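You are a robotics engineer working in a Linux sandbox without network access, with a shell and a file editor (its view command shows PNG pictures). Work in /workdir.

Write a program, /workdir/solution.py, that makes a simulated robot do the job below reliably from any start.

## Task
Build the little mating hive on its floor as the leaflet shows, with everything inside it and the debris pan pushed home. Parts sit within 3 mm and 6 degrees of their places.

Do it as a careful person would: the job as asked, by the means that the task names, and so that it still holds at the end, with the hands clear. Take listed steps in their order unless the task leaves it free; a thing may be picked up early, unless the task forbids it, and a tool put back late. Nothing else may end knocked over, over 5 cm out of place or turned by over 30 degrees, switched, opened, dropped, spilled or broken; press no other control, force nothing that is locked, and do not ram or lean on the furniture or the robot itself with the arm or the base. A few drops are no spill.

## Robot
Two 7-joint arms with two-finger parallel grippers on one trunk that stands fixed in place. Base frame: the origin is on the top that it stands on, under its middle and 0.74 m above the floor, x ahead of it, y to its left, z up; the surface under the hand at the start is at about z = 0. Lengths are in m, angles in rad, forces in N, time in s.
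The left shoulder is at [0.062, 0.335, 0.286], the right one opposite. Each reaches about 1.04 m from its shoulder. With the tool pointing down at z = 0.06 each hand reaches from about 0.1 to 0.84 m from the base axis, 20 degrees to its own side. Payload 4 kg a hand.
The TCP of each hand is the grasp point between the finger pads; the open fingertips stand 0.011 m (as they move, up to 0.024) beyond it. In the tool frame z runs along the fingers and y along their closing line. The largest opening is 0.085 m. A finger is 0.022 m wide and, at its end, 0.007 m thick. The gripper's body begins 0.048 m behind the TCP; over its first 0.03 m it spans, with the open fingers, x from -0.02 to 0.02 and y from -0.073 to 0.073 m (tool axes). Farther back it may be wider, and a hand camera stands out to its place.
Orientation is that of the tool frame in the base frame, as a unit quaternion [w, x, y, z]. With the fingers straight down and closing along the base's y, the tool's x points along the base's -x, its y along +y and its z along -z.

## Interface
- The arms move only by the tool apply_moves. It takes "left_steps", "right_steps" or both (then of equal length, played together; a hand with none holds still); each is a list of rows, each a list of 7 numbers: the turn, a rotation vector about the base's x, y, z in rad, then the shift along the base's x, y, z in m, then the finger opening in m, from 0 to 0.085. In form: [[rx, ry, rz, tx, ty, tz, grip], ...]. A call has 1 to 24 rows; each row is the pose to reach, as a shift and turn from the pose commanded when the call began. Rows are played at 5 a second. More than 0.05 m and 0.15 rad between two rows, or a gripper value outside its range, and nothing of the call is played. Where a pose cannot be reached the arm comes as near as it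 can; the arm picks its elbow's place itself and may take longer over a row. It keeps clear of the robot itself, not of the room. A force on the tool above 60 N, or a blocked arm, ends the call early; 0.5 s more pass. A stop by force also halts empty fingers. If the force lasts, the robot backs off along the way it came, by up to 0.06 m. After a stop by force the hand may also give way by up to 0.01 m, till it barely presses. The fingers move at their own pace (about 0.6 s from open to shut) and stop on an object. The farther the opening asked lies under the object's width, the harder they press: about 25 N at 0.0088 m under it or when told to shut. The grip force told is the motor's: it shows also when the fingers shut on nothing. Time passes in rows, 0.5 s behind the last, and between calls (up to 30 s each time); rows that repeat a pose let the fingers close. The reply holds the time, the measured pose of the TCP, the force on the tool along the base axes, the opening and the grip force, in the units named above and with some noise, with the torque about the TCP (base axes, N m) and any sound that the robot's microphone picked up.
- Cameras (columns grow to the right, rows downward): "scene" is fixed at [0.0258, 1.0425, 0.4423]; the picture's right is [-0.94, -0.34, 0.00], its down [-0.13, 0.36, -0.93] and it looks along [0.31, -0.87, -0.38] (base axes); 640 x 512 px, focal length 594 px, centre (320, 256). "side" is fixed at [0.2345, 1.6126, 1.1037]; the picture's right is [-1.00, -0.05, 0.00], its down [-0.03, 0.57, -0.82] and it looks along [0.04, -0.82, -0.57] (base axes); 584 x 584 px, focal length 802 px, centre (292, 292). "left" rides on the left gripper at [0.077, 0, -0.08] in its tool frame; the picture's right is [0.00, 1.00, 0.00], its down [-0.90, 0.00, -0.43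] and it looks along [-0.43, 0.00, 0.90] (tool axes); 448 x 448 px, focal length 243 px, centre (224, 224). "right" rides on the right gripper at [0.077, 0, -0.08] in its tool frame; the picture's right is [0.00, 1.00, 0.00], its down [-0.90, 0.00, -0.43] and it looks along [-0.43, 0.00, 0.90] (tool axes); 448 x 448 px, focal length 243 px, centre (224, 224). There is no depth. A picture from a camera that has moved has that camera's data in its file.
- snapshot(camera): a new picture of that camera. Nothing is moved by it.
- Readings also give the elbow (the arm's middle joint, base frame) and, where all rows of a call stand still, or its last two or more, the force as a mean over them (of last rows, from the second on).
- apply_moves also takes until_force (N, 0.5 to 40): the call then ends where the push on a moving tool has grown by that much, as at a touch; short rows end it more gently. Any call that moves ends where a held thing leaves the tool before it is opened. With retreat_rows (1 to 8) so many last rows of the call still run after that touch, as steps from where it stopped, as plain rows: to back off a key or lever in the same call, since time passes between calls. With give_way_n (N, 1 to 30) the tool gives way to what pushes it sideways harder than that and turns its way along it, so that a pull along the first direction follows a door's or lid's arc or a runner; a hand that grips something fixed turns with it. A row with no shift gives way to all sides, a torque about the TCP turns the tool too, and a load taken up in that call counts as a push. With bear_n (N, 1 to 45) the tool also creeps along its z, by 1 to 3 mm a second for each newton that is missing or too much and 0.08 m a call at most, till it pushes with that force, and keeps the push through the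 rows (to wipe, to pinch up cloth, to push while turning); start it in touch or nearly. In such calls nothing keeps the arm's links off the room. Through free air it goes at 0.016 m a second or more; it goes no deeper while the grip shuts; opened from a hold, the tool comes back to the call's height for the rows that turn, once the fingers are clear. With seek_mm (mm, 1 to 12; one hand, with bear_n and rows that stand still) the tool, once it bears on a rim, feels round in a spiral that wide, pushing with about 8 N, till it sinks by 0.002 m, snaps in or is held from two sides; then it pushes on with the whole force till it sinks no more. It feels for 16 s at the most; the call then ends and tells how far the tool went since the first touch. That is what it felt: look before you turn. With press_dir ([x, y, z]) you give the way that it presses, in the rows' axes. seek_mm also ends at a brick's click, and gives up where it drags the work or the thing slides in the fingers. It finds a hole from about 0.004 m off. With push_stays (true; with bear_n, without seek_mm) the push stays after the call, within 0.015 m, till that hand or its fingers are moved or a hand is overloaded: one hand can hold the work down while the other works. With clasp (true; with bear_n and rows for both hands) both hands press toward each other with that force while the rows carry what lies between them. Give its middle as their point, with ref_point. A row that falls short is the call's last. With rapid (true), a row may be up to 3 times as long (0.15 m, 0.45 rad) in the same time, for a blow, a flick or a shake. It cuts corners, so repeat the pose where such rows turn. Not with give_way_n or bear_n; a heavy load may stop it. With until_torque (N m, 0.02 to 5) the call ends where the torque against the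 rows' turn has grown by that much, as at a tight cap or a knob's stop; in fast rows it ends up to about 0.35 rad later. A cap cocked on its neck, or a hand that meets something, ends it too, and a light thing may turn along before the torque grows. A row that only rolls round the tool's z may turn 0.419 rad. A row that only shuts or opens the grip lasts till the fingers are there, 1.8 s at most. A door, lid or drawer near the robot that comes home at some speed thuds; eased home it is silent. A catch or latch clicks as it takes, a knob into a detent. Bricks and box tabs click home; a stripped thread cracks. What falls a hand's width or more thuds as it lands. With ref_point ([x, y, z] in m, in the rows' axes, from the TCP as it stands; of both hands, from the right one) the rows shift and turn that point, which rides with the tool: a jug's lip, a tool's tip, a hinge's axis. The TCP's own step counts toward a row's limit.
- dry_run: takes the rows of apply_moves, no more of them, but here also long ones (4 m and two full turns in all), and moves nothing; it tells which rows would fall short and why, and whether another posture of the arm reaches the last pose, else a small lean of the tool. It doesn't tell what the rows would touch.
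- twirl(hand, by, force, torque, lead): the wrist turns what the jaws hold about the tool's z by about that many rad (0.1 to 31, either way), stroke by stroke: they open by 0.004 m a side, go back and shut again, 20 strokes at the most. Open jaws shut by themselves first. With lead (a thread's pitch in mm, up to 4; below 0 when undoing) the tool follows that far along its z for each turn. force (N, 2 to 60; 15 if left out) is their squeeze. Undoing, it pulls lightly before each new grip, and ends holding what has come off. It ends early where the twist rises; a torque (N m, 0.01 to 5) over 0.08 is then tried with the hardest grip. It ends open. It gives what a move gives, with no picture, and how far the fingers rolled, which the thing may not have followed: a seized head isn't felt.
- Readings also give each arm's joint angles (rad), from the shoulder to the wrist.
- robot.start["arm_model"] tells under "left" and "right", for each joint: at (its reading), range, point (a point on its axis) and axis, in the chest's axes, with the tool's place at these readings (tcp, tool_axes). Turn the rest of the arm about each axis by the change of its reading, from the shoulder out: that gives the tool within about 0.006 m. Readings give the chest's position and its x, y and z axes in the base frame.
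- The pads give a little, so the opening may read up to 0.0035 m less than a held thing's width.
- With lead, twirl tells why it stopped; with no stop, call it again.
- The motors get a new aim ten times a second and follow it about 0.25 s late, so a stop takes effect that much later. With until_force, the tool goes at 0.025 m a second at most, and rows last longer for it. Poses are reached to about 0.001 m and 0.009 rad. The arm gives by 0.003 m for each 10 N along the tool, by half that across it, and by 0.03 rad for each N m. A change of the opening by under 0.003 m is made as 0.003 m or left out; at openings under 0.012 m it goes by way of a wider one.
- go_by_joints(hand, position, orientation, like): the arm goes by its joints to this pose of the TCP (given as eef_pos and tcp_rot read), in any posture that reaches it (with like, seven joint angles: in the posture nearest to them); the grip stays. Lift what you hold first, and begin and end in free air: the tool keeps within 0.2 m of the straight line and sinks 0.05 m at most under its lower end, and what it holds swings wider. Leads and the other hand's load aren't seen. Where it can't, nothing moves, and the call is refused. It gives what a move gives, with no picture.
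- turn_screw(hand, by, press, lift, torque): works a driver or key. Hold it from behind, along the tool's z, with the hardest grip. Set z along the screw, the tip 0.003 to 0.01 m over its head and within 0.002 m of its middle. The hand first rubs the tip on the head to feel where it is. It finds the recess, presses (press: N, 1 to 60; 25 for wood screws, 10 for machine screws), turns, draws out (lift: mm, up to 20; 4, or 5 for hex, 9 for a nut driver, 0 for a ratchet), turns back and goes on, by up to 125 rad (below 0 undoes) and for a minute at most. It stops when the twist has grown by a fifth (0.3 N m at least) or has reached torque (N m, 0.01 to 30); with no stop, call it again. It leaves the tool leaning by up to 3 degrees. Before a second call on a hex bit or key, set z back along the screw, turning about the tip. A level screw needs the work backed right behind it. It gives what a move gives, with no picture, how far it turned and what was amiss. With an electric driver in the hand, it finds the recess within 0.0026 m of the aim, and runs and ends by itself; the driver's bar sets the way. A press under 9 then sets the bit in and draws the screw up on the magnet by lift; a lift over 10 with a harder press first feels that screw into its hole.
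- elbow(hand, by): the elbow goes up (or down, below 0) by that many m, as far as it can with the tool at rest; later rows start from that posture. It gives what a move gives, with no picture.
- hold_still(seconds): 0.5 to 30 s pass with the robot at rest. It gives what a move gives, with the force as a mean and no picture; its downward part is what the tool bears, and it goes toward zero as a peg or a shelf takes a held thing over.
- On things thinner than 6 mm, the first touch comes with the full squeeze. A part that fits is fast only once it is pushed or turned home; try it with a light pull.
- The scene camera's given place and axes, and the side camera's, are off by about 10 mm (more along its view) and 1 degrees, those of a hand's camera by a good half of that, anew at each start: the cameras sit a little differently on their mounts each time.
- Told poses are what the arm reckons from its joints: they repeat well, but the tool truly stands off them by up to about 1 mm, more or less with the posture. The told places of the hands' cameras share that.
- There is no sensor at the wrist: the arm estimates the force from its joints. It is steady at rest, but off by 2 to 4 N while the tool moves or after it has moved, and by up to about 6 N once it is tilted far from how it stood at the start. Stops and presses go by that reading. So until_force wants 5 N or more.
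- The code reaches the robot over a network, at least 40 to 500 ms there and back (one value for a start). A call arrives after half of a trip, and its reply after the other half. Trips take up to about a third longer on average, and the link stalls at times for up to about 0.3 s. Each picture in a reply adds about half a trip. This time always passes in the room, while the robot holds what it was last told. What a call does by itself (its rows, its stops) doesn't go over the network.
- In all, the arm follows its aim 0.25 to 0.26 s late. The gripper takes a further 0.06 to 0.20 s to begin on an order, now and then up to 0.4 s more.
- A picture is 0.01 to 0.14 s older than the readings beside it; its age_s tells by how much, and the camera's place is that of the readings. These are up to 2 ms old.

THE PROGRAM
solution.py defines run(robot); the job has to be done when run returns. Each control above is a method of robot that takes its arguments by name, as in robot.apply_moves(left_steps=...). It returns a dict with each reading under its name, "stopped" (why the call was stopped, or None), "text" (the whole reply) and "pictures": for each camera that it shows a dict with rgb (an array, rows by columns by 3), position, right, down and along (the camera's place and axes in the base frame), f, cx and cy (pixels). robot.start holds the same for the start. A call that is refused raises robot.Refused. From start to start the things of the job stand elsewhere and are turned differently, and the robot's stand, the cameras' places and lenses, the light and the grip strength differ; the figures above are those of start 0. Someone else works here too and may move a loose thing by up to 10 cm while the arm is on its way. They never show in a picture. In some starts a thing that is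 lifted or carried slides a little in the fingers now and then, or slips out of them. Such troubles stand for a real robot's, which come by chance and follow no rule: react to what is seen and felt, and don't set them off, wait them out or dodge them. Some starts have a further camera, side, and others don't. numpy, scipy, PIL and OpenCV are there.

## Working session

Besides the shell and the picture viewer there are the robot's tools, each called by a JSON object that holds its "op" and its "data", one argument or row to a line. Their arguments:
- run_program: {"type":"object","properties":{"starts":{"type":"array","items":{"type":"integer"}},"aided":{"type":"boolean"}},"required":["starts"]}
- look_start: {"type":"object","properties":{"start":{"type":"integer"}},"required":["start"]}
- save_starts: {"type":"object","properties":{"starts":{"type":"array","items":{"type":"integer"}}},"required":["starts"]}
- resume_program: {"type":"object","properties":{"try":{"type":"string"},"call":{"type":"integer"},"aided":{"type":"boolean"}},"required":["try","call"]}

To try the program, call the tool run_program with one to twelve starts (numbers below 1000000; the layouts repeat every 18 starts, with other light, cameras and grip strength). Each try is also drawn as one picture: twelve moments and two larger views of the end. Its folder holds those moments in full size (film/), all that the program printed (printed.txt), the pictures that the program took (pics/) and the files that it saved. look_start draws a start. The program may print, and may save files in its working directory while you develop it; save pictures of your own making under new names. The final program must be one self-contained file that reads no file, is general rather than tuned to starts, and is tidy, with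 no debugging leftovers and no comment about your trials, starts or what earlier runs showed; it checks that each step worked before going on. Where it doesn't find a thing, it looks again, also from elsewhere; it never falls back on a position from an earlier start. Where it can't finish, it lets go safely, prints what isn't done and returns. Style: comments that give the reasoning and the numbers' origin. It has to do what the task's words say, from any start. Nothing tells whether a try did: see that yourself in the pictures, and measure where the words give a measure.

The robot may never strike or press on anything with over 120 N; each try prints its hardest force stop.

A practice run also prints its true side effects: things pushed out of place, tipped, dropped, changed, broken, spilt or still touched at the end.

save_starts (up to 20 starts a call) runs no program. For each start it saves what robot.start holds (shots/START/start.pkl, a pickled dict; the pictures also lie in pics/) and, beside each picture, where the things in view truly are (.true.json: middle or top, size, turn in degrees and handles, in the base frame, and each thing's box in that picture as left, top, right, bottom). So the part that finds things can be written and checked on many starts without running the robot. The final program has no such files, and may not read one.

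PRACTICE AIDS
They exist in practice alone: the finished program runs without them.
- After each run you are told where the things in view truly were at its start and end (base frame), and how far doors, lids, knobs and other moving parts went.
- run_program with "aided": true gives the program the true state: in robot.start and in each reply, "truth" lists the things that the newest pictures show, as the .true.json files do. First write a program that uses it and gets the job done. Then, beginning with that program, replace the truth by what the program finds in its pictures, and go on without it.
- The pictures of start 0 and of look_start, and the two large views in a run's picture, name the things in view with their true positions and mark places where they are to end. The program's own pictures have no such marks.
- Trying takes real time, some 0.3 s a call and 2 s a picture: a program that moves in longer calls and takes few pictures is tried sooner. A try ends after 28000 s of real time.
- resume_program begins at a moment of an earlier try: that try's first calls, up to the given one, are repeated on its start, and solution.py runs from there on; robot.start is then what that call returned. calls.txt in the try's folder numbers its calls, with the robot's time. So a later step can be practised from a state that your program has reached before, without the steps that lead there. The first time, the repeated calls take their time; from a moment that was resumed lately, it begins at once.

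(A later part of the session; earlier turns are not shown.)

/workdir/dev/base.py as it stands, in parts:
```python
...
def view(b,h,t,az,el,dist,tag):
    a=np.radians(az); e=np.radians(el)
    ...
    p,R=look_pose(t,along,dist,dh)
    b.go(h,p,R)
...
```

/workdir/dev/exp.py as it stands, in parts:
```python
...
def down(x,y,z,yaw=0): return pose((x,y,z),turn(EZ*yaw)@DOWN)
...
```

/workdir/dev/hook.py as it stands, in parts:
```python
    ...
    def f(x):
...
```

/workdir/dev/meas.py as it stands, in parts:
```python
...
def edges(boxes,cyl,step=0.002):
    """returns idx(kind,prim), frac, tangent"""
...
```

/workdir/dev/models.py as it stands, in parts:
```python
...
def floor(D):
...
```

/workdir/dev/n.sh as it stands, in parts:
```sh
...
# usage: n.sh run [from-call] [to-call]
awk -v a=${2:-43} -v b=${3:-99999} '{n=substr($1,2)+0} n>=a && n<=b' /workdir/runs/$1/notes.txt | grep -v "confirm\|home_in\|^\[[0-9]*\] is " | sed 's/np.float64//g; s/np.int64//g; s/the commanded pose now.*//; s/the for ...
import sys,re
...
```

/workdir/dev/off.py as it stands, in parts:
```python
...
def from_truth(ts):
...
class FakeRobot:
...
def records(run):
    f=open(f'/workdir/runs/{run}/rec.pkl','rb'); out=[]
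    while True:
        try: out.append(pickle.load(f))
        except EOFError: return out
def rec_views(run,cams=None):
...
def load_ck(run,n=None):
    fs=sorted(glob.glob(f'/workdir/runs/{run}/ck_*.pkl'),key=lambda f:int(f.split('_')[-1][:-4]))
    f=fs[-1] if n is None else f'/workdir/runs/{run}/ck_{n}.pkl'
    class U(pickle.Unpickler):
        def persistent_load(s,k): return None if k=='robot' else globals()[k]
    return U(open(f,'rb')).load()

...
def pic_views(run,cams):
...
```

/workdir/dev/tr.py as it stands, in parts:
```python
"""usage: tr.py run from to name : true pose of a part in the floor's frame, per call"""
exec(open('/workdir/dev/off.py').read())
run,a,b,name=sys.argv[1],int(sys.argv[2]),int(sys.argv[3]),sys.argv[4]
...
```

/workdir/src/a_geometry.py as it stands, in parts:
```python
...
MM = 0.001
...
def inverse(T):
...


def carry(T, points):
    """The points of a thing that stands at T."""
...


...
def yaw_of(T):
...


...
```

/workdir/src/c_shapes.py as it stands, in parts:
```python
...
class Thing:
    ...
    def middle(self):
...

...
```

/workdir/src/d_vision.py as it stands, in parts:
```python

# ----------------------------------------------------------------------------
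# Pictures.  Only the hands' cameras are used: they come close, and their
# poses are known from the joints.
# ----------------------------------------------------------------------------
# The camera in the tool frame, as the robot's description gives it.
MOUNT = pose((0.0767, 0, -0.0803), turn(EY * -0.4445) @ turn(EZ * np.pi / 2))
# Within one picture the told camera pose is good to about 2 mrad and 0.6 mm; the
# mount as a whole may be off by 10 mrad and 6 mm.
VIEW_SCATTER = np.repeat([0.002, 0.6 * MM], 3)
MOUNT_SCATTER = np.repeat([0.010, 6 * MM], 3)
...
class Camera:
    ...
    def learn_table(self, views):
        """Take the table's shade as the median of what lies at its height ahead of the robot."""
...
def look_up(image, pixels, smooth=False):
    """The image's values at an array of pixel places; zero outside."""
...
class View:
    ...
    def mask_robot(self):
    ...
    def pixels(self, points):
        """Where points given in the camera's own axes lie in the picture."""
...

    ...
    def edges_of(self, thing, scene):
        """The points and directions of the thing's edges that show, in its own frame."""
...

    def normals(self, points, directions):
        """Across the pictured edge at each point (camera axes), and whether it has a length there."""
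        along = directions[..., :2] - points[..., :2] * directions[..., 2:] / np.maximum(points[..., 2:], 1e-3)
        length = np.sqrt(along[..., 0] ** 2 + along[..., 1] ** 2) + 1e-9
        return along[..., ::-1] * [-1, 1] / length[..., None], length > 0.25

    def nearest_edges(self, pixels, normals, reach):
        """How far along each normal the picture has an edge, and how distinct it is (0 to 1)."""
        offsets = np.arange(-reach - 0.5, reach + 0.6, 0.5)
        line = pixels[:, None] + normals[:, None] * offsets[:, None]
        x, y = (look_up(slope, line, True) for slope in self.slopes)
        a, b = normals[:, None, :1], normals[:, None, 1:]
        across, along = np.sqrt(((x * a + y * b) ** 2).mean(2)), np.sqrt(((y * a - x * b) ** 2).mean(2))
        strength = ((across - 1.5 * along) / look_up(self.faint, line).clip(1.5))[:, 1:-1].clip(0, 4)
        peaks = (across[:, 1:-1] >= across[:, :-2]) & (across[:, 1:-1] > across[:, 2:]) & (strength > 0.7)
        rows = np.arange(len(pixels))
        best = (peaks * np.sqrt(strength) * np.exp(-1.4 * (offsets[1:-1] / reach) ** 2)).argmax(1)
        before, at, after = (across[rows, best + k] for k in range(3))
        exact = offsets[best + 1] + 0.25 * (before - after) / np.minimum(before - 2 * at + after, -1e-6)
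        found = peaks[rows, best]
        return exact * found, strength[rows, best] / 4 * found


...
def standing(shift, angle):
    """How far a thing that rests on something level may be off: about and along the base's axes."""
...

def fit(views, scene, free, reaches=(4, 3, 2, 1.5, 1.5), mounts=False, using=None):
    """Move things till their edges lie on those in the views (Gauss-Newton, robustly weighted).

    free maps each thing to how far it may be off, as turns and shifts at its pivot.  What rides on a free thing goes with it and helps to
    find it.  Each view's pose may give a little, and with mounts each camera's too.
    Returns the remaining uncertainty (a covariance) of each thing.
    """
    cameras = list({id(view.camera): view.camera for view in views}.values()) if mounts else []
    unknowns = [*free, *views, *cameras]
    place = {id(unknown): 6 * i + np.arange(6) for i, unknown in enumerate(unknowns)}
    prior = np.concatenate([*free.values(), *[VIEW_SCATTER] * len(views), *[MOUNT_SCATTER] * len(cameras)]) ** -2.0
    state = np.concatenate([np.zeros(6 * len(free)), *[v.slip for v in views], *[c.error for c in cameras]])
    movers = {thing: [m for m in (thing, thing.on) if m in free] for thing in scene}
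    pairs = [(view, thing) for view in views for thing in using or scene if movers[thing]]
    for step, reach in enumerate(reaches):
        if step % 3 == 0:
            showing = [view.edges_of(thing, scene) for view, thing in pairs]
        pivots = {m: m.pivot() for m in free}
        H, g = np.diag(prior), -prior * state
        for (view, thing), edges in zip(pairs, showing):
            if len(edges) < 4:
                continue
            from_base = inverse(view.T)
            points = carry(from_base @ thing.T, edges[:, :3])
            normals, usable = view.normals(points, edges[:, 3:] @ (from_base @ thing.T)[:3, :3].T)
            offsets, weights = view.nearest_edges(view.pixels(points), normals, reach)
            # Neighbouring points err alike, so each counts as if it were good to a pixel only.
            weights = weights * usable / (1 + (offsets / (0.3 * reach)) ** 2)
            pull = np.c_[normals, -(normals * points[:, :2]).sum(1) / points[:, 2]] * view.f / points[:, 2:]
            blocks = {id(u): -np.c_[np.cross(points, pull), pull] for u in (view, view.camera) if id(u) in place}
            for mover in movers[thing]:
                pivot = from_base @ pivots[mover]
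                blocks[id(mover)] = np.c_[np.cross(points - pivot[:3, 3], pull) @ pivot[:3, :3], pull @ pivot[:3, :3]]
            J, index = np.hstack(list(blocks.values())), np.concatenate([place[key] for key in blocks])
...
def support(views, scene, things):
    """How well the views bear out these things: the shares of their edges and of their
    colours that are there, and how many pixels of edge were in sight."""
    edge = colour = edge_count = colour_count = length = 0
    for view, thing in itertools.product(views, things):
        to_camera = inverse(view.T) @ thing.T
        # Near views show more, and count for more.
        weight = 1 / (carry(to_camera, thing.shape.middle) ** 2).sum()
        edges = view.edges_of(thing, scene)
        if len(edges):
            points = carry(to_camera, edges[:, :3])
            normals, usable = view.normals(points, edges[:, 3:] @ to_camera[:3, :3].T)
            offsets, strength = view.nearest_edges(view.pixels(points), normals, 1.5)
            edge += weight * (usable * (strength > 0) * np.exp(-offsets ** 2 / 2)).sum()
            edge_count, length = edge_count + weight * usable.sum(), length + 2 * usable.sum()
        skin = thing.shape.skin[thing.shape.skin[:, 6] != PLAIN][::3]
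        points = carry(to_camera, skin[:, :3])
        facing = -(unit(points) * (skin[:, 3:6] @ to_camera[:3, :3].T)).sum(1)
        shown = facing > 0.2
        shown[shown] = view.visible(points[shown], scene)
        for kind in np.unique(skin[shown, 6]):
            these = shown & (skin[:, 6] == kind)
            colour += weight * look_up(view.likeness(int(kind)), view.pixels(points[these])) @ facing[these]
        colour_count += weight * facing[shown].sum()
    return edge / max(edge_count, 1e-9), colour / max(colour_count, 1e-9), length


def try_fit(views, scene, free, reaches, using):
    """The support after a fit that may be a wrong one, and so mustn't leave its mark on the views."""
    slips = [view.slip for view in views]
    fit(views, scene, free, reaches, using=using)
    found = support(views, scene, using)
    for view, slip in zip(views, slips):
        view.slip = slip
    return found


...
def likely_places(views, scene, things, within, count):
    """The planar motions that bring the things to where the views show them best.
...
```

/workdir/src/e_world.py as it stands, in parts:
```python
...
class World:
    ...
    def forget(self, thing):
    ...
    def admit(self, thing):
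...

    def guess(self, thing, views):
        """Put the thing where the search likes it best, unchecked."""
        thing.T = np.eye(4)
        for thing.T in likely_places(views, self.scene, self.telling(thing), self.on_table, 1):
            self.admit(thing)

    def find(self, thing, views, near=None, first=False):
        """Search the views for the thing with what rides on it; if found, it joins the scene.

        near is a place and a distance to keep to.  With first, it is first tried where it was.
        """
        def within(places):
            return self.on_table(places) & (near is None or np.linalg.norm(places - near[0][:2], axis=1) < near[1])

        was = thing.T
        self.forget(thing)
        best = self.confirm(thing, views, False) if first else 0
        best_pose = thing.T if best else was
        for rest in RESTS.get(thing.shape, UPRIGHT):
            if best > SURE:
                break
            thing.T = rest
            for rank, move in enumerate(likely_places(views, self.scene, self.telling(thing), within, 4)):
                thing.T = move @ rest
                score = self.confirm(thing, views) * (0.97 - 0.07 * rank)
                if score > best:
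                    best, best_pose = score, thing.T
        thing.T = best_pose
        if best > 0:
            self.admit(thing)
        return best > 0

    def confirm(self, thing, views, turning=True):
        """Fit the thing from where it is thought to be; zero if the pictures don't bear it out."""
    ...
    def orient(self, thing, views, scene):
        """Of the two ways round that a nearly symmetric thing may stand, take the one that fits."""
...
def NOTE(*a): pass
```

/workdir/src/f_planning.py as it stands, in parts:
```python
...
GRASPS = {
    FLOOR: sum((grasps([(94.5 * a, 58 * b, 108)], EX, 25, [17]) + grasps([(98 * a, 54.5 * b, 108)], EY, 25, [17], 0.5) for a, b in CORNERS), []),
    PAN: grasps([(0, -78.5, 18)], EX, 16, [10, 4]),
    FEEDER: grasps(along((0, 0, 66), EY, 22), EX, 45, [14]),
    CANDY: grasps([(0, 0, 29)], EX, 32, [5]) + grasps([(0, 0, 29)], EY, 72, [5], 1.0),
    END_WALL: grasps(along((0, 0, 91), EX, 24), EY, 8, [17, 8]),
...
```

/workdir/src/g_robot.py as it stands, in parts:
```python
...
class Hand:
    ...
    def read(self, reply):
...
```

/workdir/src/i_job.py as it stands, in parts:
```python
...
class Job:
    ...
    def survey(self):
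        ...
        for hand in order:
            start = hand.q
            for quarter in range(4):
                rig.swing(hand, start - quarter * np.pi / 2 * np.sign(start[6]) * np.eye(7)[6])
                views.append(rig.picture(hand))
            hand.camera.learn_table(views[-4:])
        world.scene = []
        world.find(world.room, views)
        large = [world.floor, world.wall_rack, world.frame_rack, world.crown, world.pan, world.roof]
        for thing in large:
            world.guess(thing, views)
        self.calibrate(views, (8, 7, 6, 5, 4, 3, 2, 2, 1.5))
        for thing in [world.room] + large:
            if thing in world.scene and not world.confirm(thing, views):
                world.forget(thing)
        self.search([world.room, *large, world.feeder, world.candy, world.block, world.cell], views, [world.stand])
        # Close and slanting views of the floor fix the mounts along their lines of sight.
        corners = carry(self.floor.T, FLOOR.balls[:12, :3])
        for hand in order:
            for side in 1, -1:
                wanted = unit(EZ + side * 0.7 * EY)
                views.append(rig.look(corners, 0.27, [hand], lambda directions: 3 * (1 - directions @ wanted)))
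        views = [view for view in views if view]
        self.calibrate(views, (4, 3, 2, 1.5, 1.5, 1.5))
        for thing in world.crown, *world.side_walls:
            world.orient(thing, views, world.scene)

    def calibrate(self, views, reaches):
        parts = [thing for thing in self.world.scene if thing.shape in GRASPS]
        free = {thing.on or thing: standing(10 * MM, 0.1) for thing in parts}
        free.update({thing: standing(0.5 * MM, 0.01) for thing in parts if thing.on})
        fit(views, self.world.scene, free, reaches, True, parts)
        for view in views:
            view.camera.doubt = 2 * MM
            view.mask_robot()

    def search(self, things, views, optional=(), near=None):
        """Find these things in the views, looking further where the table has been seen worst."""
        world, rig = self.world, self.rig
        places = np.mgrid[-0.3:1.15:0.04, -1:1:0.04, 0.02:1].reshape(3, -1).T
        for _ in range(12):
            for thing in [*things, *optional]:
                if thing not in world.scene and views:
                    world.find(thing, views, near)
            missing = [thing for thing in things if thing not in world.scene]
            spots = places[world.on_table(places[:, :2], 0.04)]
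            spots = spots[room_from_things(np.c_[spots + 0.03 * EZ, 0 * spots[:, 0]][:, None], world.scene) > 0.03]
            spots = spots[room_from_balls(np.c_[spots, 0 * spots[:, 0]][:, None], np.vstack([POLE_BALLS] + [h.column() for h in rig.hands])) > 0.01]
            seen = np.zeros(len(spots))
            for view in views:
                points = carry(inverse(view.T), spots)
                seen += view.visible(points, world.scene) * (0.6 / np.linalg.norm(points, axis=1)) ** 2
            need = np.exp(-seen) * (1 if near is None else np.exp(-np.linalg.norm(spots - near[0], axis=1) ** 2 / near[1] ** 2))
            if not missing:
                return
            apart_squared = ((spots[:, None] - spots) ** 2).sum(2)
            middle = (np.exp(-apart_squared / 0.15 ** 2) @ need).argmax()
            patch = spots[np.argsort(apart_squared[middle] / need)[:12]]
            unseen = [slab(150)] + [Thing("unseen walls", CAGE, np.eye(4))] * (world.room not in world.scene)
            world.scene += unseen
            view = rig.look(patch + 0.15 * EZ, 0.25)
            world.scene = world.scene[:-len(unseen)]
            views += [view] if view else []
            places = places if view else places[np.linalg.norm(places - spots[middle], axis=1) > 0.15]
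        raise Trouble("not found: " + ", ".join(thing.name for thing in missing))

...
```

View /tmp/s.png

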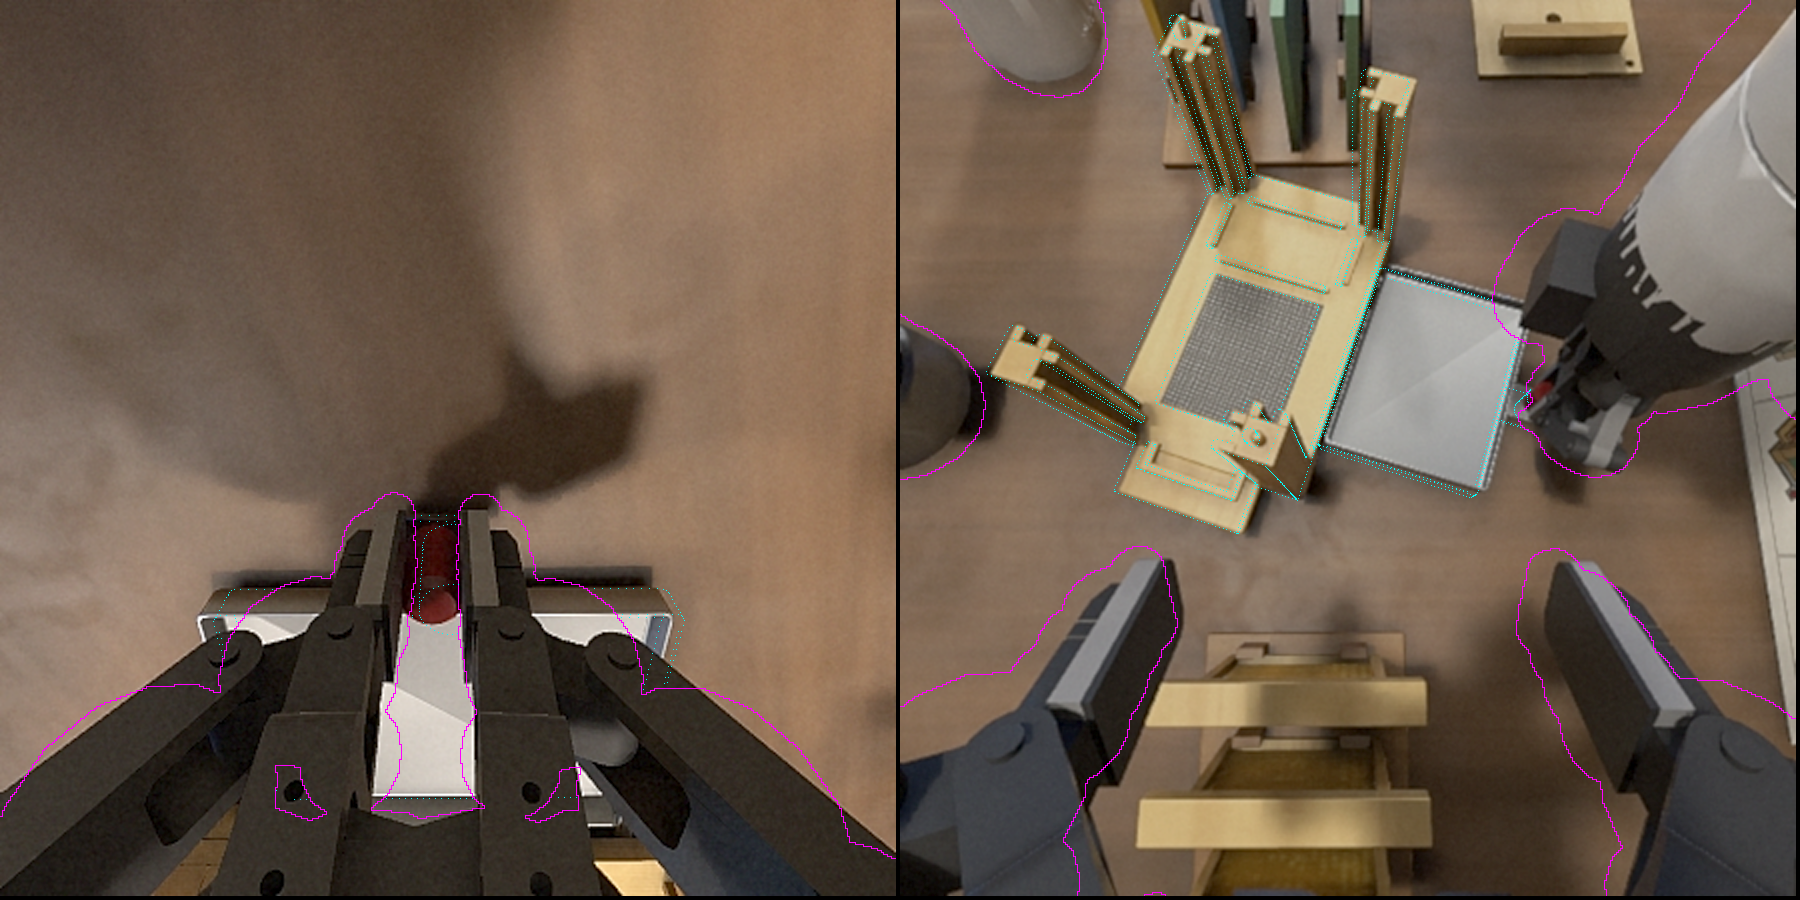

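```bash
cd /workdir && cat > /tmp/a.py <<'E'
exec(open('/workdir/dev/off.py').read())
for run,ck,last in (('017_start17',42,72),('017_start1',43,72),('017_start0',42,45)):
    job=load_ck(run,ck); W=job.world; cams={h.name:h.camera for h in job.rig.hands}
    V,_=rec_views(run,cams); F=W.floor.T
    print(run,'floor',F[:3,3]*1000,np.degrees(yaw_of(F)))
    VIEW_SCATTER=np.repeat([0.005,2*MM],3)
    for v in V:
        if v.n>last: break
        e0,c0,l=support([v],W.scene,[W.floor])
        if l<800: continue
        res=[]
        for a,b in itertools.product((-1,0,1),repeat=2):
            v.slip=np.array([a*.012,b*.012,0,0,0,0]); W.floor.T=F
            fit([v],W.scene,{W.floor:np.full(6,1e-6)},(4,3,2,1.5,1.5),using=[W.floor])
            res.append((support([v],W.scene,[W.floor])[0],v.slip))
        s,slip=max(res,key=lambda r:r[0]); v.slip=slip
        p=carry(inverse(v.T),W.floor.middle()); v.slip=np.zeros(6); p0=carry(inverse(v.T),W.floor.middle())
        print(v.n,v.hand,'len',l,'sup0 %.2f best %.2f'%(e0,s),'centre',np.round(res[4][0],2),'slip',np.round(slip*1000,1),'shift of floor (cam axes)',np.round((p-p0)*1000,1),'d %.0f'%(p[2]*1000))
E
python3 /tmp/a.py
```

```text
017_start17 floor [257.3979  55.8811   0.1045] 72.08369363450846
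7 left len 4392 sup0 0.71 best 0.81 centre 0.81 slip [ 0.7  2.3  0.1  0.3 -0.1  0. ] shift of floor (cam axes) [-1.2  0.4 -0.2] d 406
10 left len 4204 sup0 0.62 best 0.78 centre 0.78 slip [0.6 0.2 0.2 0.5 1.4 0.6] shift of floor (cam axes) [-0.6 -1.2 -0.4] d 401
13 left len 5254 sup0 0.73 best 0.76 centre 0.76 slip [ 1.   1.4 -0.1 -1.7  0.7  0.5] shift of floor (cam axes) [ 1.  -0.2 -0.3] d 509
16 left len 5500 sup0 0.68 best 0.75 centre 0.75 slip [ 0.8 -1.8 -1.5  0.5 -1.1 -0.1] shift of floor (cam axes) [0.5 1.3 0.3] d 513
19 right len 4560 sup0 0.68 best 0.77 centre 0.77 slip [ 0.  -0.1 -0.6 -2.5  0.3 -0.3] shift of floor (cam axes) [ 2.7 -0.1  0.3] d 382
22 right len 2256 sup0 0.49 best 0.80 centre 0.8 slip [-0.1 -3.  -2.5 -1.3 -1.2 -0.5] shift of floor (cam axes) [3.1 0.8 0.9] d 358
25 right len 5608 sup0 0.48 best 0.69 centre 0.69 slip [ 1.  -2.4 -4.5 -2.4 -0.1 -0.1] shift of floor (cam axes) [ 3.7 -0.2  0.6] d 514
28 right len 5164 sup0 0.50 best 0.69 centre 0.69 slip [-0.3 -5.2  1.2 -1.3  0.  -2.4] shift of floor (cam axes) [ 4.2 -0.4  1.6] d 538
31 left len 5576 sup0 0.73 best 0.80 centre 0.8 slip [ 0.3 -0.1  0.1 -0.7 -0.4  0.4] shift of floor (cam axes) [ 0.7  0.5 -0.3] d 259
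34 left len 5152 sup0 0.70 best 0.80 centre 0.8 slip [ 1.9  0.9 -0.1  0.   1.4  0.4] shift of floor (cam axes) [-0.2 -0.9 -0.3] d 261
39 right len 5536 sup0 0.42 best 0.76 centre 0.53 slip [ 3.5  0.5 -0.4 -4.2 -0.5  0.5] shift of floor (cam axes) [ 4.1  1.4 -0.4] d 251
42 right len 5162 sup0 0.34 best 0.74 centre 0.74 slip [ 1.7 -2.9 -2.2 -1.3  1.3  1.5] shift of floor (cam axes) [ 2.1 -0.8 -1.4] d 250
47 left len 960 sup0 0.58 best 0.74 centre 0.74 slip [-0.1 -2.6  2.9 -0.6 -0.2  2. ] shift of floor (cam axes) [ 2.   0.8 -1.4] d 316
56 left len 1190 sup0 0.57 best 0.70 centre 0.7 slip [-0.2 -3.3  1.9 -0.7 -0.1  2.3] shift of floor (cam axes) [ 2.1  0.5 -1.5] d 317
65 right len 5210 sup0 0.39 best 0.72 centre 0.56 slip [-0.5 -2.8 -2.3 -2.4 -0.5  0.7] shift of floor (cam axes) [ 3.4  0.2 -0.6] d 288
71 right len 5210 sup0 0.39 best 0.74 centre 0.56 slip [-0.5 -2.7 -2.2 -2.5 -0.5  0.6] shift of floor (cam axes) [ 3.4  0.2 -0.5] d 288
017_start1 floor [242.4105 106.6271   0.4165] 86.99673619901519
7 right len 3350 sup0 0.60 best 0.78 centre 0.78 slip [-2.   1.  -0.1 -1.2  1.4 -1. ] shift of floor (cam axes) [ 0.8 -2.2  0.6] d 387
10 right len 2172 sup0 0.59 best 0.76 centre 0.76 slip [-0.6  3.5  3.8 -0.2  1.4 -1.1] shift of floor (cam axes) [-2.4 -1.   0.3] d 354
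13 right len 5474 sup0 0.66 best 0.71 centre 0.71 slip [ 2.1 -1.3  0.4  1.1 -0.2  0.1] shift of floor (cam axes) [-0.4  1.5  0.1] d 530
16 right len 3968 sup0 0.66 best 0.75 centre 0.75 slip [-1.6 -2.9 -0.8 -0.2 -0.6 -0.5] shift of floor (cam axes) [ 1.7 -0.1  0.1] d 564
19 left len 4532 sup0 0.58 best 0.77 centre 0.77 slip [2.6 1.6 0.5 0.7 0.3 0. ] shift of floor (cam axes) [-1.5  0.8  0.4] d 402
22 left len 5596 sup0 0.61 best 0.74 centre 0.74 slip [-1.2 -0.4 -0.2  0.2  1.1  0. ] shift of floor (cam axes) [ 0.  -1.5 -0.3] d 417
25 left len 5298 sup0 0.60 best 0.74 centre 0.74 slip [-3.  -3.7 -1.  -0.3 -1.4 -0.3] shift of floor (cam axes) [ 2.1 -0.  -0.1] d 501
28 left len 4920 sup0 0.58 best 0.76 centre 0.76 slip [ 3.5 -2.8 -1.3  0.5 -0.4 -0.8] shift of floor (cam axes) [0.9 1.9 1.3] d 487
32 right len 5746 sup0 0.71 best 0.78 centre 0.78 slip [ 4.1  4.1  1.6 -1.   1.3  1. ] shift of floor (cam axes) [-0.1 -0.2 -0.8] d 261
35 right len 5090 sup0 0.73 best 0.78 centre 0.78 slip [-0.6 -3.1 -2.1  0.5 -0.4 -0.3] shift of floor (cam axes) [0.4 0.3 0.3] d 261
40 left len 5808 sup0 0.77 best 0.80 centre 0.8 slip [-1.2  1.3  0.7 -0.1 -0.   0.2] shift of floor (cam axes) [-0.2 -0.3 -0.2] d 254
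43 left len 5088 sup0 0.71 best 0.82 centre 0.82 slip [0.1 1.7 0.9 0.  0.9 0.5] shift of floor (cam axes) [-0.5 -0.9 -0.5] d 254
48 left len 1244 sup0 0.57 best 0.81 centre 0.81 slip [-3.3 -1.9 -0.8 -1.  -0.4  0.4] shift of floor (cam axes) [ 1.4 -0.2 -0.6] d 258
57 left len 1542 sup0 0.55 best 0.71 centre 0.71 slip [-3.1 -1.9 -0.9 -0.7 -0.4  0.5] shift of floor (cam axes) [ 1.1 -0.2 -0.7] d 259
63 right len 4638 sup0 0.50 best 0.72 centre 0.58 slip [ 2.2 -6.4 -2.1  0.6 -1.5 -1.8] shift of floor (cam axes) [1.6 2.3 1.5] d 300
69 right len 4638 sup0 0.51 best 0.73 centre 0.6 slip [ 2.3 -6.2 -1.6  0.5 -1.6 -1.7] shift of floor (cam axes) [1.5 2.4 1.4] d 300
017_start0 floor [214.041  -13.1534   0.5191] -96.77872374693177
7 left len 3874 sup0 0.43 best 0.78 centre 0.78 slip [-6.4 -5.   3.4  3.  -2.8 -1.8] shift of floor (cam axes) [-2.   1.   0.8] d 381
10 left len 2844 sup0 0.41 best 0.76 centre 0.65 slip [-2.6 -4.3  2.8  1.4 -6.3 -2.1] shift of floor (cam axes) [-0.6  4.9  0.7] d 388
13 left len 4464 sup0 0.36 best 0.72 centre 0.56 slip [-4.7 -0.3  2.   4.3 -7.5 -4.2] shift of floor (cam axes) [-4.2  4.8  4.1] d 527
16 left len 4568 sup0 0.47 best 0.74 centre 0.74 slip [-4.6 -3.   1.4  6.4 -3.2 -2.8] shift of floor (cam axes) [-4.9  1.1  3.3] d 519
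19 right len 3478 sup0 0.63 best 0.81 centre 0.81 slip [ 0.7  1.9  0.3 -1.5 -0.9 -0.3] shift of floor (cam axes) [0.7 1.1 0.9] d 387
22 right len 3290 sup0 0.56 best 0.77 centre 0.77 slip [-2.9 -3.2 -0.9  0.3 -0.   0.7] shift of floor (cam axes) [ 1.2 -1.3 -1. ] d 392
25 right len 5096 sup0 0.60 best 0.74 centre 0.74 slip [-3.   0.2 -0.8  0.7  0.4  0.4] shift of floor (cam axes) [-0.9 -2.1 -0.4] d 538
28 right len 4872 sup0 0.63 best 0.74 centre 0.74 slip [-1.4  2.   1.9  0.6 -1.  -1. ] shift of floor (cam axes) [-1.6 -0.1  1.3] d 534
31 left len 5726 sup0 0.26 best 0.73 centre 0.38 slip [-5.2 -5.4 -0.7  5.7 -5.5 -1.4] shift of floor (cam axes) [-4.4  4.1  1.1] d 256
34 left len 5730 sup0 0.29 best 0.70 centre 0.36 slip [-3.  -5.6 -0.3  4.6 -5.3 -1. ] shift of floor (cam axes) [-3.2  4.6  0.9] d 255
39 right len 5184 sup0 0.75 best 0.79 centre 0.79 slip [ 3.1 -4.4 -3.9  0.8  1.  -0.2] shift of floor (cam axes) [ 0.5 -0.1  0.4] d 268
42 right len 5678 sup0 0.72 best 0.76 centre 0.76 slip [2.9 0.3 0.4 0.3 0.6 0.5] shift of floor (cam axes) [-0.4  0.2 -0.4] d 267
```

```bash
cd /workdir && python3 - <<'E'
import re
p='src/d_vision.py'; s=open(p).read()
s=s.replace('''VIEW_SCATTER = np.repeat([0.002, 0.6 * MM], 3)''','''VIEW_SCATTER = np.repeat([0.002, 0.8 * MM], 3)''').replace("2 mrad and 0.6 mm; the","2 mrad and 0.8 mm; the")
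old=s[s.index('    def normals(self, points, directions):'):s.index('    def nearest_edges(')]
new='''    def pictured(self, thing, edges):
        """The edge points in the camera's axes, the way across each in the picture, and whether it has a length there."""
        to_camera = inverse(self.T) @ thing.T
        points, directions = carry(to_camera, edges[:, :3]), edges[:, 3:] @ to_camera[:3, :3].T
        along = directions[:, :2] - points[:, :2] * directions[:, 2:] / np.maximum(points[:, 2:], 1e-3)
        length = np.linalg.norm(along, axis=1) + 1e-9
        return points, along[:, ::-1] * [-1, 1] / length[:, None], length > 0.25

    def contrast(self, pixels, normals):
        """For rows of pixels with a normal each: the slope across, and how distinct an edge that makes (0 to 4)."""
        x, y = (look_up(slope, pixels, True) for slope in self.slopes)
        a, b = normals[:, None, :1], normals[:, None, 1:]
        across, along = np.sqrt(((x * a + y * b) ** 2).mean(2)), np.sqrt(((y * a - x * b) ** 2).mean(2))
        return across, ((across - 1.5 * along) / look_up(self.faint, pixels).clip(1.5)).clip(0, 4)

    def likely_shifts(self, things, scene):
        """The three shifts across the view, of up to 12 pixels, that put the things' edges best on the picture's.

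        They are given as angles, right and down.
        """
        points, normals, usable = map(np.concatenate, zip(*(self.pictured(t, self.edges_of(t, scene)) for t in things)))
        chosen = np.flatnonzero(usable)[::1 + usable.sum() // 400]
        if len(chosen) < 20:
            return []
        grid = np.mgrid[-12:13, -12:13].reshape(2, -1).T
        scores = np.sqrt(self.contrast(self.pixels(points[chosen, None]) + grid, np.float32(normals[chosen]))[1]).mean(0)
        peaks = np.flatnonzero(scores == ndimage.maximum_filter(scores.reshape(25, 25), 3).ravel())
        return grid[peaks[np.argsort(-scores[peaks])[:3]]] / self.f

'''
s=s.replace(old,new)
s=s.replace('''        line = pixels[:, None] + normals[:, None] * offsets[:, None]
        x, y = (look_up(slope, line, True) for slope in self.slopes)
        a, b = normals[:, None, :1], normals[:, None, 1:]
        across, along = np.sqrt(((x * a + y * b) ** 2).mean(2)), np.sqrt(((y * a - x * b) ** 2).mean(2))
        strength = ((across - 1.5 * along) / look_up(self.faint, line).clip(1.5))[:, 1:-1].clip(0, 4)
''','''        across, strength = self.contrast(pixels[:, None] + normals[:, None] * offsets[:, None], normals)
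        strength = strength[:, 1:-1]
''')
s=s.replace('''def fit(views, scene, free, reaches=(4, 3, 2, 1.5, 1.5), mounts=False, using=None):''','''def fit(views, scene, free, reaches=(4, 3, 2, 1.5, 1.5), using=None, mounts=False, scatter=VIEW_SCATTER):''')
s=s.replace("*[VIEW_SCATTER] * len(views)","*[scatter] * len(views)")
s=s.replace("pairs = [(view, thing) for view in views for thing in using or scene if movers[thing]]","pairs = list(itertools.product(views, using or [thing for thing in scene if movers[thing]]))")
s=s.replace('''            points = carry(from_base @ thing.T, edges[:, :3])
            normals, usable = view.normals(points, edges[:, 3:] @ (from_base @ thing.T)[:3, :3].T)
''','''            points, normals, usable = view.pictured(thing, edges)
''')
s=s.replace('''            points = carry(to_camera, edges[:, :3])
            normals, usable = view.normals(points, edges[:, 3:] @ to_camera[:3, :3].T)
''','''            points, normals, usable = view.pictured(thing, edges)
''')
s=s.replace("    fit(views, scene, free, reaches, using=using)\n","    fit(views, scene, free, reaches, using)\n")
s=s.replace('''

# ----------------------------------------------------------------------------
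# Searching.''','''

def lock_on(view, scene, things):
    """Let the view's pose give freely till it matches the things; tells their support then.

    Edges lie only a few pixels apart, so a fit from one start may settle on the wrong ones.
    """
    found = []
    for view.slip in [view.slip + [down, -right, 0, 0, 0, 0] for right, down in view.likely_shifts(things, scene)] or [view.slip]:
        fit([view], scene, {}, (3, 2.5, 2, 2, 1.5, 1.5), things, scatter=MOUNT_SCATTER)
        found.append((support([view], scene, things), view.slip))
    best, view.slip = max(found, key=lambda option: option[0][0])
    return best


# ----------------------------------------------------------------------------
# Searching.''')
open(p,'w').write(s)
p='src/i_job.py'; s=open(p).read()
s=s.replace("fit(views, self.world.scene, free, reaches, True, parts)","fit(views, self.world.scene, free, reaches, parts, mounts=True)")
open(p,'w').write(s)
E
cat > /tmp/a.py <<'E'
exec(open('/workdir/dev/off.py').read())
for run,ck,last in (('017_start17',42,102),('017_start0',42,45)):
    job=load_ck(run,ck); W=job.world; cams={h.name:h.camera for h in job.rig.hands}
    V,_=rec_views(run,cams); F=W.floor.T
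    for v in V:
        if v.n>last: break
        e0,c0,l=support([v],W.scene,[W.floor])
        if l<300: continue
        t=time.time(); sh=v.likely_shifts([W.floor],W.scene); t1=time.time(); s=lock_on(v,W.scene,[W.floor]); t2=time.time()
        print(v.n,v.hand,'len',l,'sup0 %.2f best %.2f'%(e0,s[0]),(sh*v.f).round().astype(int).tolist(),'slip',np.round(v.slip*1000,1),'%.2f %.2f'%(t1-t,t2-t1))
E
python3 /tmp/a.py; ls runs/009_start18 runs/012_start3
```

```text
7 left len 4392 sup0 0.71 best 0.81 [[-1, 0], [-7, -5], [-9, -7]] slip [0.9 2.2 0.  0.3 0.  0.1] 0.05 0.34
10 left len 4204 sup0 0.62 best 0.78 [[-1, -1], [-2, 2], [4, -8]] slip [-0.9 -0.7 -0.5  1.   0.9  0.4] 0.04 0.32
13 left len 5254 sup0 0.73 best 0.77 [[1, 0], [-8, -7], [-4, 5]] slip [ 1.6  1.1  0.6 -1.7  0.8  0.1] 0.05 0.36
16 left len 5500 sup0 0.68 best 0.75 [[0, 1], [4, -4], [-5, -3]] slip [ 0.2 -2.3 -1.7  0.7 -1.4  0. ] 0.05 0.36
19 right len 4560 sup0 0.68 best 0.77 [[2, 0], [-3, 0], [8, 0]] slip [-0.   0.9 -0.  -3.1  0.1 -0.1] 0.05 0.31
22 right len 2256 sup0 0.49 best 0.80 [[2, 1], [1, -7], [1, -5]] slip [-0.7 -2.7 -2.6 -1.4 -1.5 -0.6] 0.04 0.18
25 right len 5608 sup0 0.48 best 0.69 [[2, 0], [-5, 0], [9, -1]] slip [ 1.5 -0.9 -4.9 -3.3 -0.  -0.8] 0.05 0.36
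28 right len 5164 sup0 0.50 best 0.69 [[2, 0], [1, 6], [3, -10]] slip [ 0.2 -5.2 -1.1 -1.2  0.7 -2.4] 0.04 0.35
31 left len 5576 sup0 0.73 best 0.80 [[0, 0], [5, 1], [1, -5]] slip [ 0.3 -0.3 -0.  -0.6 -0.4  0.4] 0.05 0.39
34 left len 5152 sup0 0.70 best 0.80 [[0, -1], [-4, 3], [3, -4]] slip [1.3 0.9 0.2 0.  1.2 0.6] 0.05 0.40
39 right len 5536 sup0 0.42 best 0.76 [[4, 1], [3, 6], [0, 1]] slip [ 3.7  0.7 -0.3 -4.2 -0.4  0.5] 0.05 0.40
42 right len 5162 sup0 0.34 best 0.74 [[2, -1], [2, 7], [2, -6]] slip [ 1.8 -2.4 -2.1 -1.4  1.3  1.5] 0.05 0.39
47 left len 960 sup0 0.58 best 0.73 [[0, 1], [-10, -1], [11, 2]] slip [-2.2 -4.7  3.6 -0.6 -0.4  3.9] 0.02 0.11
56 left len 1190 sup0 0.57 best 0.69 [[1, 1], [7, 1], [-9, 0]] slip [-1.3 -5.5  1.4 -0.8 -0.3  4. ] 0.03 0.13
65 right len 5210 sup0 0.39 best 0.72 [[3, 0], [0, 5], [7, -9]] slip [-0.7 -2.6 -2.3 -2.5 -0.5  0.7] 0.05 0.38
71 right len 5210 sup0 0.39 best 0.74 [[3, 0], [0, 5], [-1, 7]] slip [-0.5 -2.5 -2.2 -2.5 -0.5  0.6] 0.05 0.38
83 right len 5210 sup0 0.47 best 0.72 [[-2, -1], [-3, 5], [2, -8]] slip [-0.4 -1.   7.3  1.3  1.9  0.2] 0.05 0.38
91 right len 5210 sup0 0.46 best 0.74 [[-2, -1], [-3, 4], [2, -9]] slip [-0.8 -0.3  7.1  1.2  1.8  0.1] 0.05 0.38
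99 left len 604 sup0 0.24 best 0.41 [[-6, 12], [3, 12], [-12, 12]] slip [  6.1  -1.8  -4.2  -1.4 -14.6  -5.9] 0.03 0.08
101 right len 5210 sup0 0.23 best 0.38 [[-10, -7], [-7, -6], [-9, -11]] slip [-22.3  19.8   8.    5.5   3.5  -2.3] 0.05 0.39
7 left len 3874 sup0 0.43 best 0.78 [[-1, 1], [3, 3], [-2, 5]] slip [-7.5 -7.2  2.3  4.1 -3.5 -1.9] 0.04 0.28
10 left len 2844 sup0 0.41 best 0.77 [[0, 3], [2, -2], [3, -4]] slip [-6.9 -6.2  3.5  1.9 -8.1 -3.8] 0.03 0.22
13 left len 4464 sup0 0.36 best 0.73 [[-2, 3], [3, 4], [-8, 0]] slip [-11.1  -4.3   3.2   6.2 -11.2  -4.8] 0.04 0.28
16 left len 4568 sup0 0.47 best 0.74 [[-2, 1], [-5, 8], [1, -6]] slip [-9.5 -8.4 -0.7  9.4 -6.5 -1.8] 0.04 0.30
19 right len 3478 sup0 0.63 best 0.80 [[0, 1], [-3, 2], [8, -1]] slip [ 0.4  2.6  0.9 -2.  -1.1 -0.3] 0.04 0.26
22 right len 3290 sup0 0.56 best 0.76 [[1, -1], [0, -5], [1, 2]] slip [-3.1 -4.2 -1.1  0.8 -0.1  0.9] 0.04 0.23
25 right len 5096 sup0 0.60 best 0.74 [[-1, -1], [-5, 0], [7, -2]] slip [-3.1  0.2 -1.4  0.7  0.3  0.5] 0.04 0.31
28 right len 4872 sup0 0.63 best 0.74 [[-1, 0], [-8, 1], [-1, -11]] slip [-1.9  2.2  1.7  0.5 -1.3 -0.9] 0.04 0.30
31 left len 5726 sup0 0.26 best 0.74 [[-4, 4], [1, 2], [4, 1]] slip [-6.9 -8.2 -1.   6.6 -6.  -1.4] 0.04 0.34
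34 left len 5730 sup0 0.29 best 0.70 [[-3, 5], [-6, 2], [-9, 0]] slip [-4.2 -7.7  0.5  5.2 -5.7 -1.2] 0.04 0.35
39 right len 5184 sup0 0.75 best 0.79 [[0, 0], [-2, 4], [3, -4]] slip [ 3.4 -4.6 -3.9  0.9  1.  -0.2] 0.05 0.34
42 right len 5678 sup0 0.72 best 0.76 [[-1, 0], [6, 4], [8, 6]] slip [3.1 0.2 0.5 0.3 0.6 0.5] 0.04 0.35
runs/009_start18:
calls.txt
film
film.png
log.pkl
pics
printed.txt
solution.py
start.pkl

runs/012_start3:
calls.txt
ck_43.pkl
film
film.png
notes.txt
pics
printed.txt
solution.py
```

```bash
cd /workdir && python3 - <<'E'
p='src/d_vision.py'; s=open(p).read()
old=s[s.index("    found = []\n    for view.slip in [view.slip"):s.index("    return best\n\n\n# ----------------------------------------------------------------------------\n# Searching.")]
new='''    start, best, best_slip = view.slip, (0, 0, 0), view.slip
    for right, down in view.likely_shifts(things, scene):
        view.slip = start + [down, -right, 0, 0, 0, 0]
        fit([view], scene, {}, (3, 2.5, 2, 2, 1.5, 1.5), things, scatter=MOUNT_SCATTER)
        found = support([view], scene, things)
        if found > best:
            best, best_slip = found, view.slip
        if best[0] > LOCKED + 0.1:
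            break
    view.slip = best_slip if best[0] > LOCKED else start
'''
s=s.replace(old,new)
s=s.replace('''def lock_on(view, scene, things):
    """Let the view's pose give freely till it matches the things; tells their support then.
''','''# A true match of the floor has 0.7 to 0.85 of its edges there, a false one 0.3 to 0.55.
LOCKED = 0.6


def lock_on(view, scene, things):
    """Let the view's pose give freely till it matches the things; tells whether it does.
''')
s=s.replace("    view.slip = best_slip if best[0] > LOCKED else start\n    return best\n","    view.slip = best_slip if best[0] > LOCKED else start\n    NOTE('      lock', best[0], best[2], view.slip * 1000)\n    return best[0] > LOCKED\n")
open(p,'w').write(s)

p='src/i_job.py'; s=open(p).read()
old=s[s.index("        large = [world.floor, world.wall_rack"):s.index("        # Close and slanting views")]
new='''        self.first_calibration(views)
        self.search([world.room, world.floor, world.wall_rack, world.frame_rack, world.crown, world.pan, world.roof,
                     world.feeder, world.candy, world.block, world.cell], views, [world.stand])
'''
s=s.replace(old,new)
old=s[s.index("        self.calibrate(views, (4, 3, 2, 1.5, 1.5, 1.5))"):s.index("    def search(")]
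new='''        self.calibrate(views)
        for thing in world.crown, *world.side_walls:
            world.orient(thing, views, world.scene)

    def first_calibration(self, views):
        """Learn the mounts roughly from the floor, which has the most edges, wherever it seems to be."""
        world, floor = self.world, self.floor
        floor.T = np.eye(4)
        for floor.T in likely_places(views, world.scene, [floor], world.on_table, 3):
            world.admit(floor)
            world.orient(floor, views, world.scene)
            if self.calibrate(views):
                return
            world.forget(floor)

    def calibrate(self, views):
        """Learn the mounts from the floor, then from all that is known; tells whether the floor showed."""
        world = self.world
        locked = [view for view in views if lock_on(view, world.scene, [self.floor])]
        if not locked:
            return False
        fit(locked, world.scene, {self.floor: standing(10 * MM, 0.1)}, (2, 2, 1.5), mounts=True)
        world.orient(self.floor, locked, world.scene)
        parts = [thing for thing in world.scene if thing.shape in GRASPS]
        free = {thing.on or thing: standing(10 * MM, 0.1) for thing in parts}
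        for thing in free:
            world.confirm(thing, views, False)
        free.update({thing: standing(0.5 * MM, 0.01) for thing in parts if thing.on})
        fit(views, world.scene, free, (3, 2, 2, 1.5, 1.5, 1.5), parts, mounts=True)
        for view in locked:
            view.camera.doubt = 2 * MM
        for view in views:
            view.mask_robot()
        return True

'''
s=s.replace(old,new)
open(p,'w').write(s)
p='src/e_world.py'; s=open(p).read()
old=s[s.index("    def guess(self"):s.index("    def find(self")]
s=s.replace(old,'')
open(p,'w').write(s)
E
cat > dev/sv.py <<'E'
"""offline survey on recorded pictures: sv.py run ..."""
exec(open('/workdir/dev/off.py').read())
for run in sys.argv[1:]:
    L=int(run.split('start')[1]); t0=time.time()
    job=Job(FakeRobot(pickle.load(open(f'/workdir/shots/{L%18}/start.pkl','rb')))); W=job.world; cams={h.name:h.camera for h in job.rig.hands}
    if os.path.exists(f'/workdir/runs/{run}/rec.pkl'): V,_=rec_views(run,cams); V=[v for v in V if v.n<=int(min(int(f.split('_')[-1][:-4]) for f in glob.glob(f'/workdir/runs/{run}/ck_*.pkl')))]
    else: V=pic_views(run,cams)[:12]
    for h,c in cams.items(): c.learn_table([v for v in V[:8] if v.hand==h])
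    W.find(W.room,V[:8]); job.first_calibration(V[:8]); e1={h:c.error.copy() for h,c in cams.items()}; t1=time.time()
    for t in [W.room,W.floor,W.wall_rack,W.frame_rack,W.crown,W.pan,W.roof,W.feeder,W.candy,W.block,W.cell,W.stand]:
        if t not in W.scene: W.find(t,V[:-4])
    t2=time.time(); job.calibrate(V)
    print('==',run,len(V),'cpu %.0f %.0f %.0f'%(t1-t0,t2-t1,time.time()-t2),'missing',[t.name for t in W.things if t not in W.scene and t is not W.table])
    for h,c in cams.items(): print('  ',h,np.round(e1[h]*1000,1),np.round(c.error*1000,1),'slip rms',np.round(np.sqrt(np.mean([v.slip**2 for v in V if v.hand==h],0))*1000,1))
    print('   sup',[round(support([v],W.scene,[W.floor])[0],2) for v in V])
    tr=from_truth(true_things(L%18)); o=''
    for t in W.scene:
        c=[x for x in tr if x.shape is t.shape]
        if c and t.on is None:
            x=min(c,key=lambda x:np.linalg.norm(x.middle()-t.middle())); o+=' %s %.1f,%.1f'%(t.name.split()[-1][:5],*((t.middle()-x.middle())[:2]*1000))
    print('  ',o,flush=True)
E
(python3 dev/sv.py 017_start17 017_start0 010_start6 > /tmp/o1 2>&1 &  python3 dev/sv.py 017_start1 012_start3 012_start11 > /tmp/o2 2>&1; wait); cat /tmp/o1 /tmp/o2 | sed 's/np.float64//g'
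```

```text
== 017_start17 12 cpu 8 12 7 missing []
   left [ 0.6 -2.5 -3.9  3.9  0.3 -5.9] [-0.1 -1.8 -5.7  3.9  0.2 -6.2] slip rms [0.7 0.9 0.7 0.2 0.3 0.3]
   right [-10.9 -12.   -5.5  -2.5  -3.7   1.4] [-10.3 -11.7  -6.9  -2.5  -3.5   2.6] slip rms [1.1 0.7 0.5 0.5 0.4 0.4]
   sup [(0.81), (0.78), (0.76), (0.75), (0.77), (0.81), (0.69), (0.68), (0.8), (0.79), (0.76), (0.74)]
    floor -0.2,0.2 board -0.1,-12.4 pan -0.9,0.3 roof -0.3,0.5 feede -1.7,-2.4 candy -1.0,-0.5 block -1.0,1.6 cell -0.9,1.4
== 017_start0 12 cpu 6 10 7 missing []
   left [  2.   10.2 -13.9   5.6  -5.6  -2.1] [  3.1  10.  -13.5   5.6  -5.1  -1.6] slip rms [0.4 0.3 0.6 0.2 0.3 0.8]
   right [-18.7   2.   -2.6  -2.1  -3.2 -13.6] [-17.6   1.8  -1.4  -2.3  -3.  -13.9] slip rms [1.5 1.  1.  0.4 0.4 0.1]
   sup [(0.78), (0.77), (0.74), (0.75), (0.8), (0.77), (0.74), (0.74), (0.74), (0.7), (0.79), (0.76)]
    floor 0.1,-0.0 board 3.7,-11.4 pan 1.1,1.4 roof 1.6,1.4 feede 1.8,0.1 candy 1.6,0.2 block -0.1,3.6 cell -0.9,2.6
== 010_start6 12 cpu 3 23 2 missing ['room', 'leaflet', 'debris pan', 'entrance block', 'crown board', 'cell stand', 'wall rack', 'entrance wall', 'end wall', 'side wall', 'side wall']
   left [0. 0. 0. 0. 0. 0.] [-2.6  3.2 -6.4 -0.1  0.4 -2.3] slip rms [0.6 0.7 0.1 0.4 0.3 0.1]
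   right [ 1.3  8.   2.7 -3.1  0.6 -0.6] [ 3.2  2.6  7.4 -4.1  1.3 -1.8] slip rms [1.  0.5 0.8 0.4 0.2 0.4]
   sup [0.0, 0.0, 0.0, 0.0, 0.0, (0.73), (0.78), 0.0, 0.0, 0.0, 0.0, (0.32)]
    floor 0.0,2.3 roof 0.8,1.6 feede -1.7,1.6 candy -0.1,2.1 cell -0.4,0.8
== 017_start1 12 cpu 6 12 6 missing []
   left [ 2.1 -3.7  3.1 -3.4 -0.2 -0.2] [ 1.7 -0.7  2.2 -4.2  0.1 -0.4] slip rms [2.1 1.8 0.7 0.5 0.8 0.5]
   right [ 7.  -2.1 11.7 -2.6  0.2 -6.7] [ 7.2 -1.7  9.2 -2.4 -0.2 -6.7] slip rms [1.7 2.1 1.1 0.7 0.7 0.7]
   sup [(0.78), (0.74), (0.71), (0.75), (0.77), (0.73), (0.74), (0.76), (0.78), (0.78), (0.8), (0.82)]
    floor -1.4,0.2 board -2.0,-12.5 pan 0.7,1.0 roof -1.7,0.2 feede -1.7,-0.1 candy -2.2,0.7 block -1.5,1.5 cell -0.3,1.1
== 012_start3 12 cpu 4 12 7 missing []
   left [ -7.6  -3.5 -10.1   1.7  -3.3   6.7] [-6.2 -4.4 -8.9  1.2 -2.5  8.1] slip rms [0.9 0.8 0.9 0.6 0.3 0.5]
   right [ 2.2  0.1 -1.2  1.6  3.2 -5.8] [ 2.3  0.2  0.8  1.3  3.5 -6.1] slip rms [1.  1.1 0.5 0.6 0.5 0.4]
   sup [(0.71), 0.0, (0.7), (0.7), (0.62), (0.63), (0.63), (0.6), (0.73), (0.76), (0.68), (0.75)]
    floor -0.6,0.5 board -0.8,0.4 pan 0.1,0.9 roof -4.3,1.7 feede 0.0,1.5 candy 0.0,0.5 block -1.5,0.7 cell -2.2,1.2
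== 012_start11 12 cpu 4 12 4 missing ['crown board']
   left [ 3.   6.7 -6.5 -3.  -3.6 -6.6] [ 2.7  6.7 -8.7 -3.2 -4.3 -5.2] slip rms [1.5 1.6 0.8 0.4 0.3 0.2]
   right [ 4.8 -2.9  1.3  1.1 -4.7 10.4] [10.7 -4.9  3.7  3.4 -0.8  8.3] slip rms [0.6 0.7 0.3 0.3 0.3 0.2]
   sup [(0.63), 0.0, (0.59), (0.69), (0.61), (0.63), (0.63), (0.59), 0.0, 0.0, (0.62), 0.0]
    floor -0.7,-0.3 pan -0.8,1.6 roof 0.3,-1.0 feede -1.6,-2.0 candy -0.2,-1.5 block -1.2,-0.5 cell -1.4,-0.3
```

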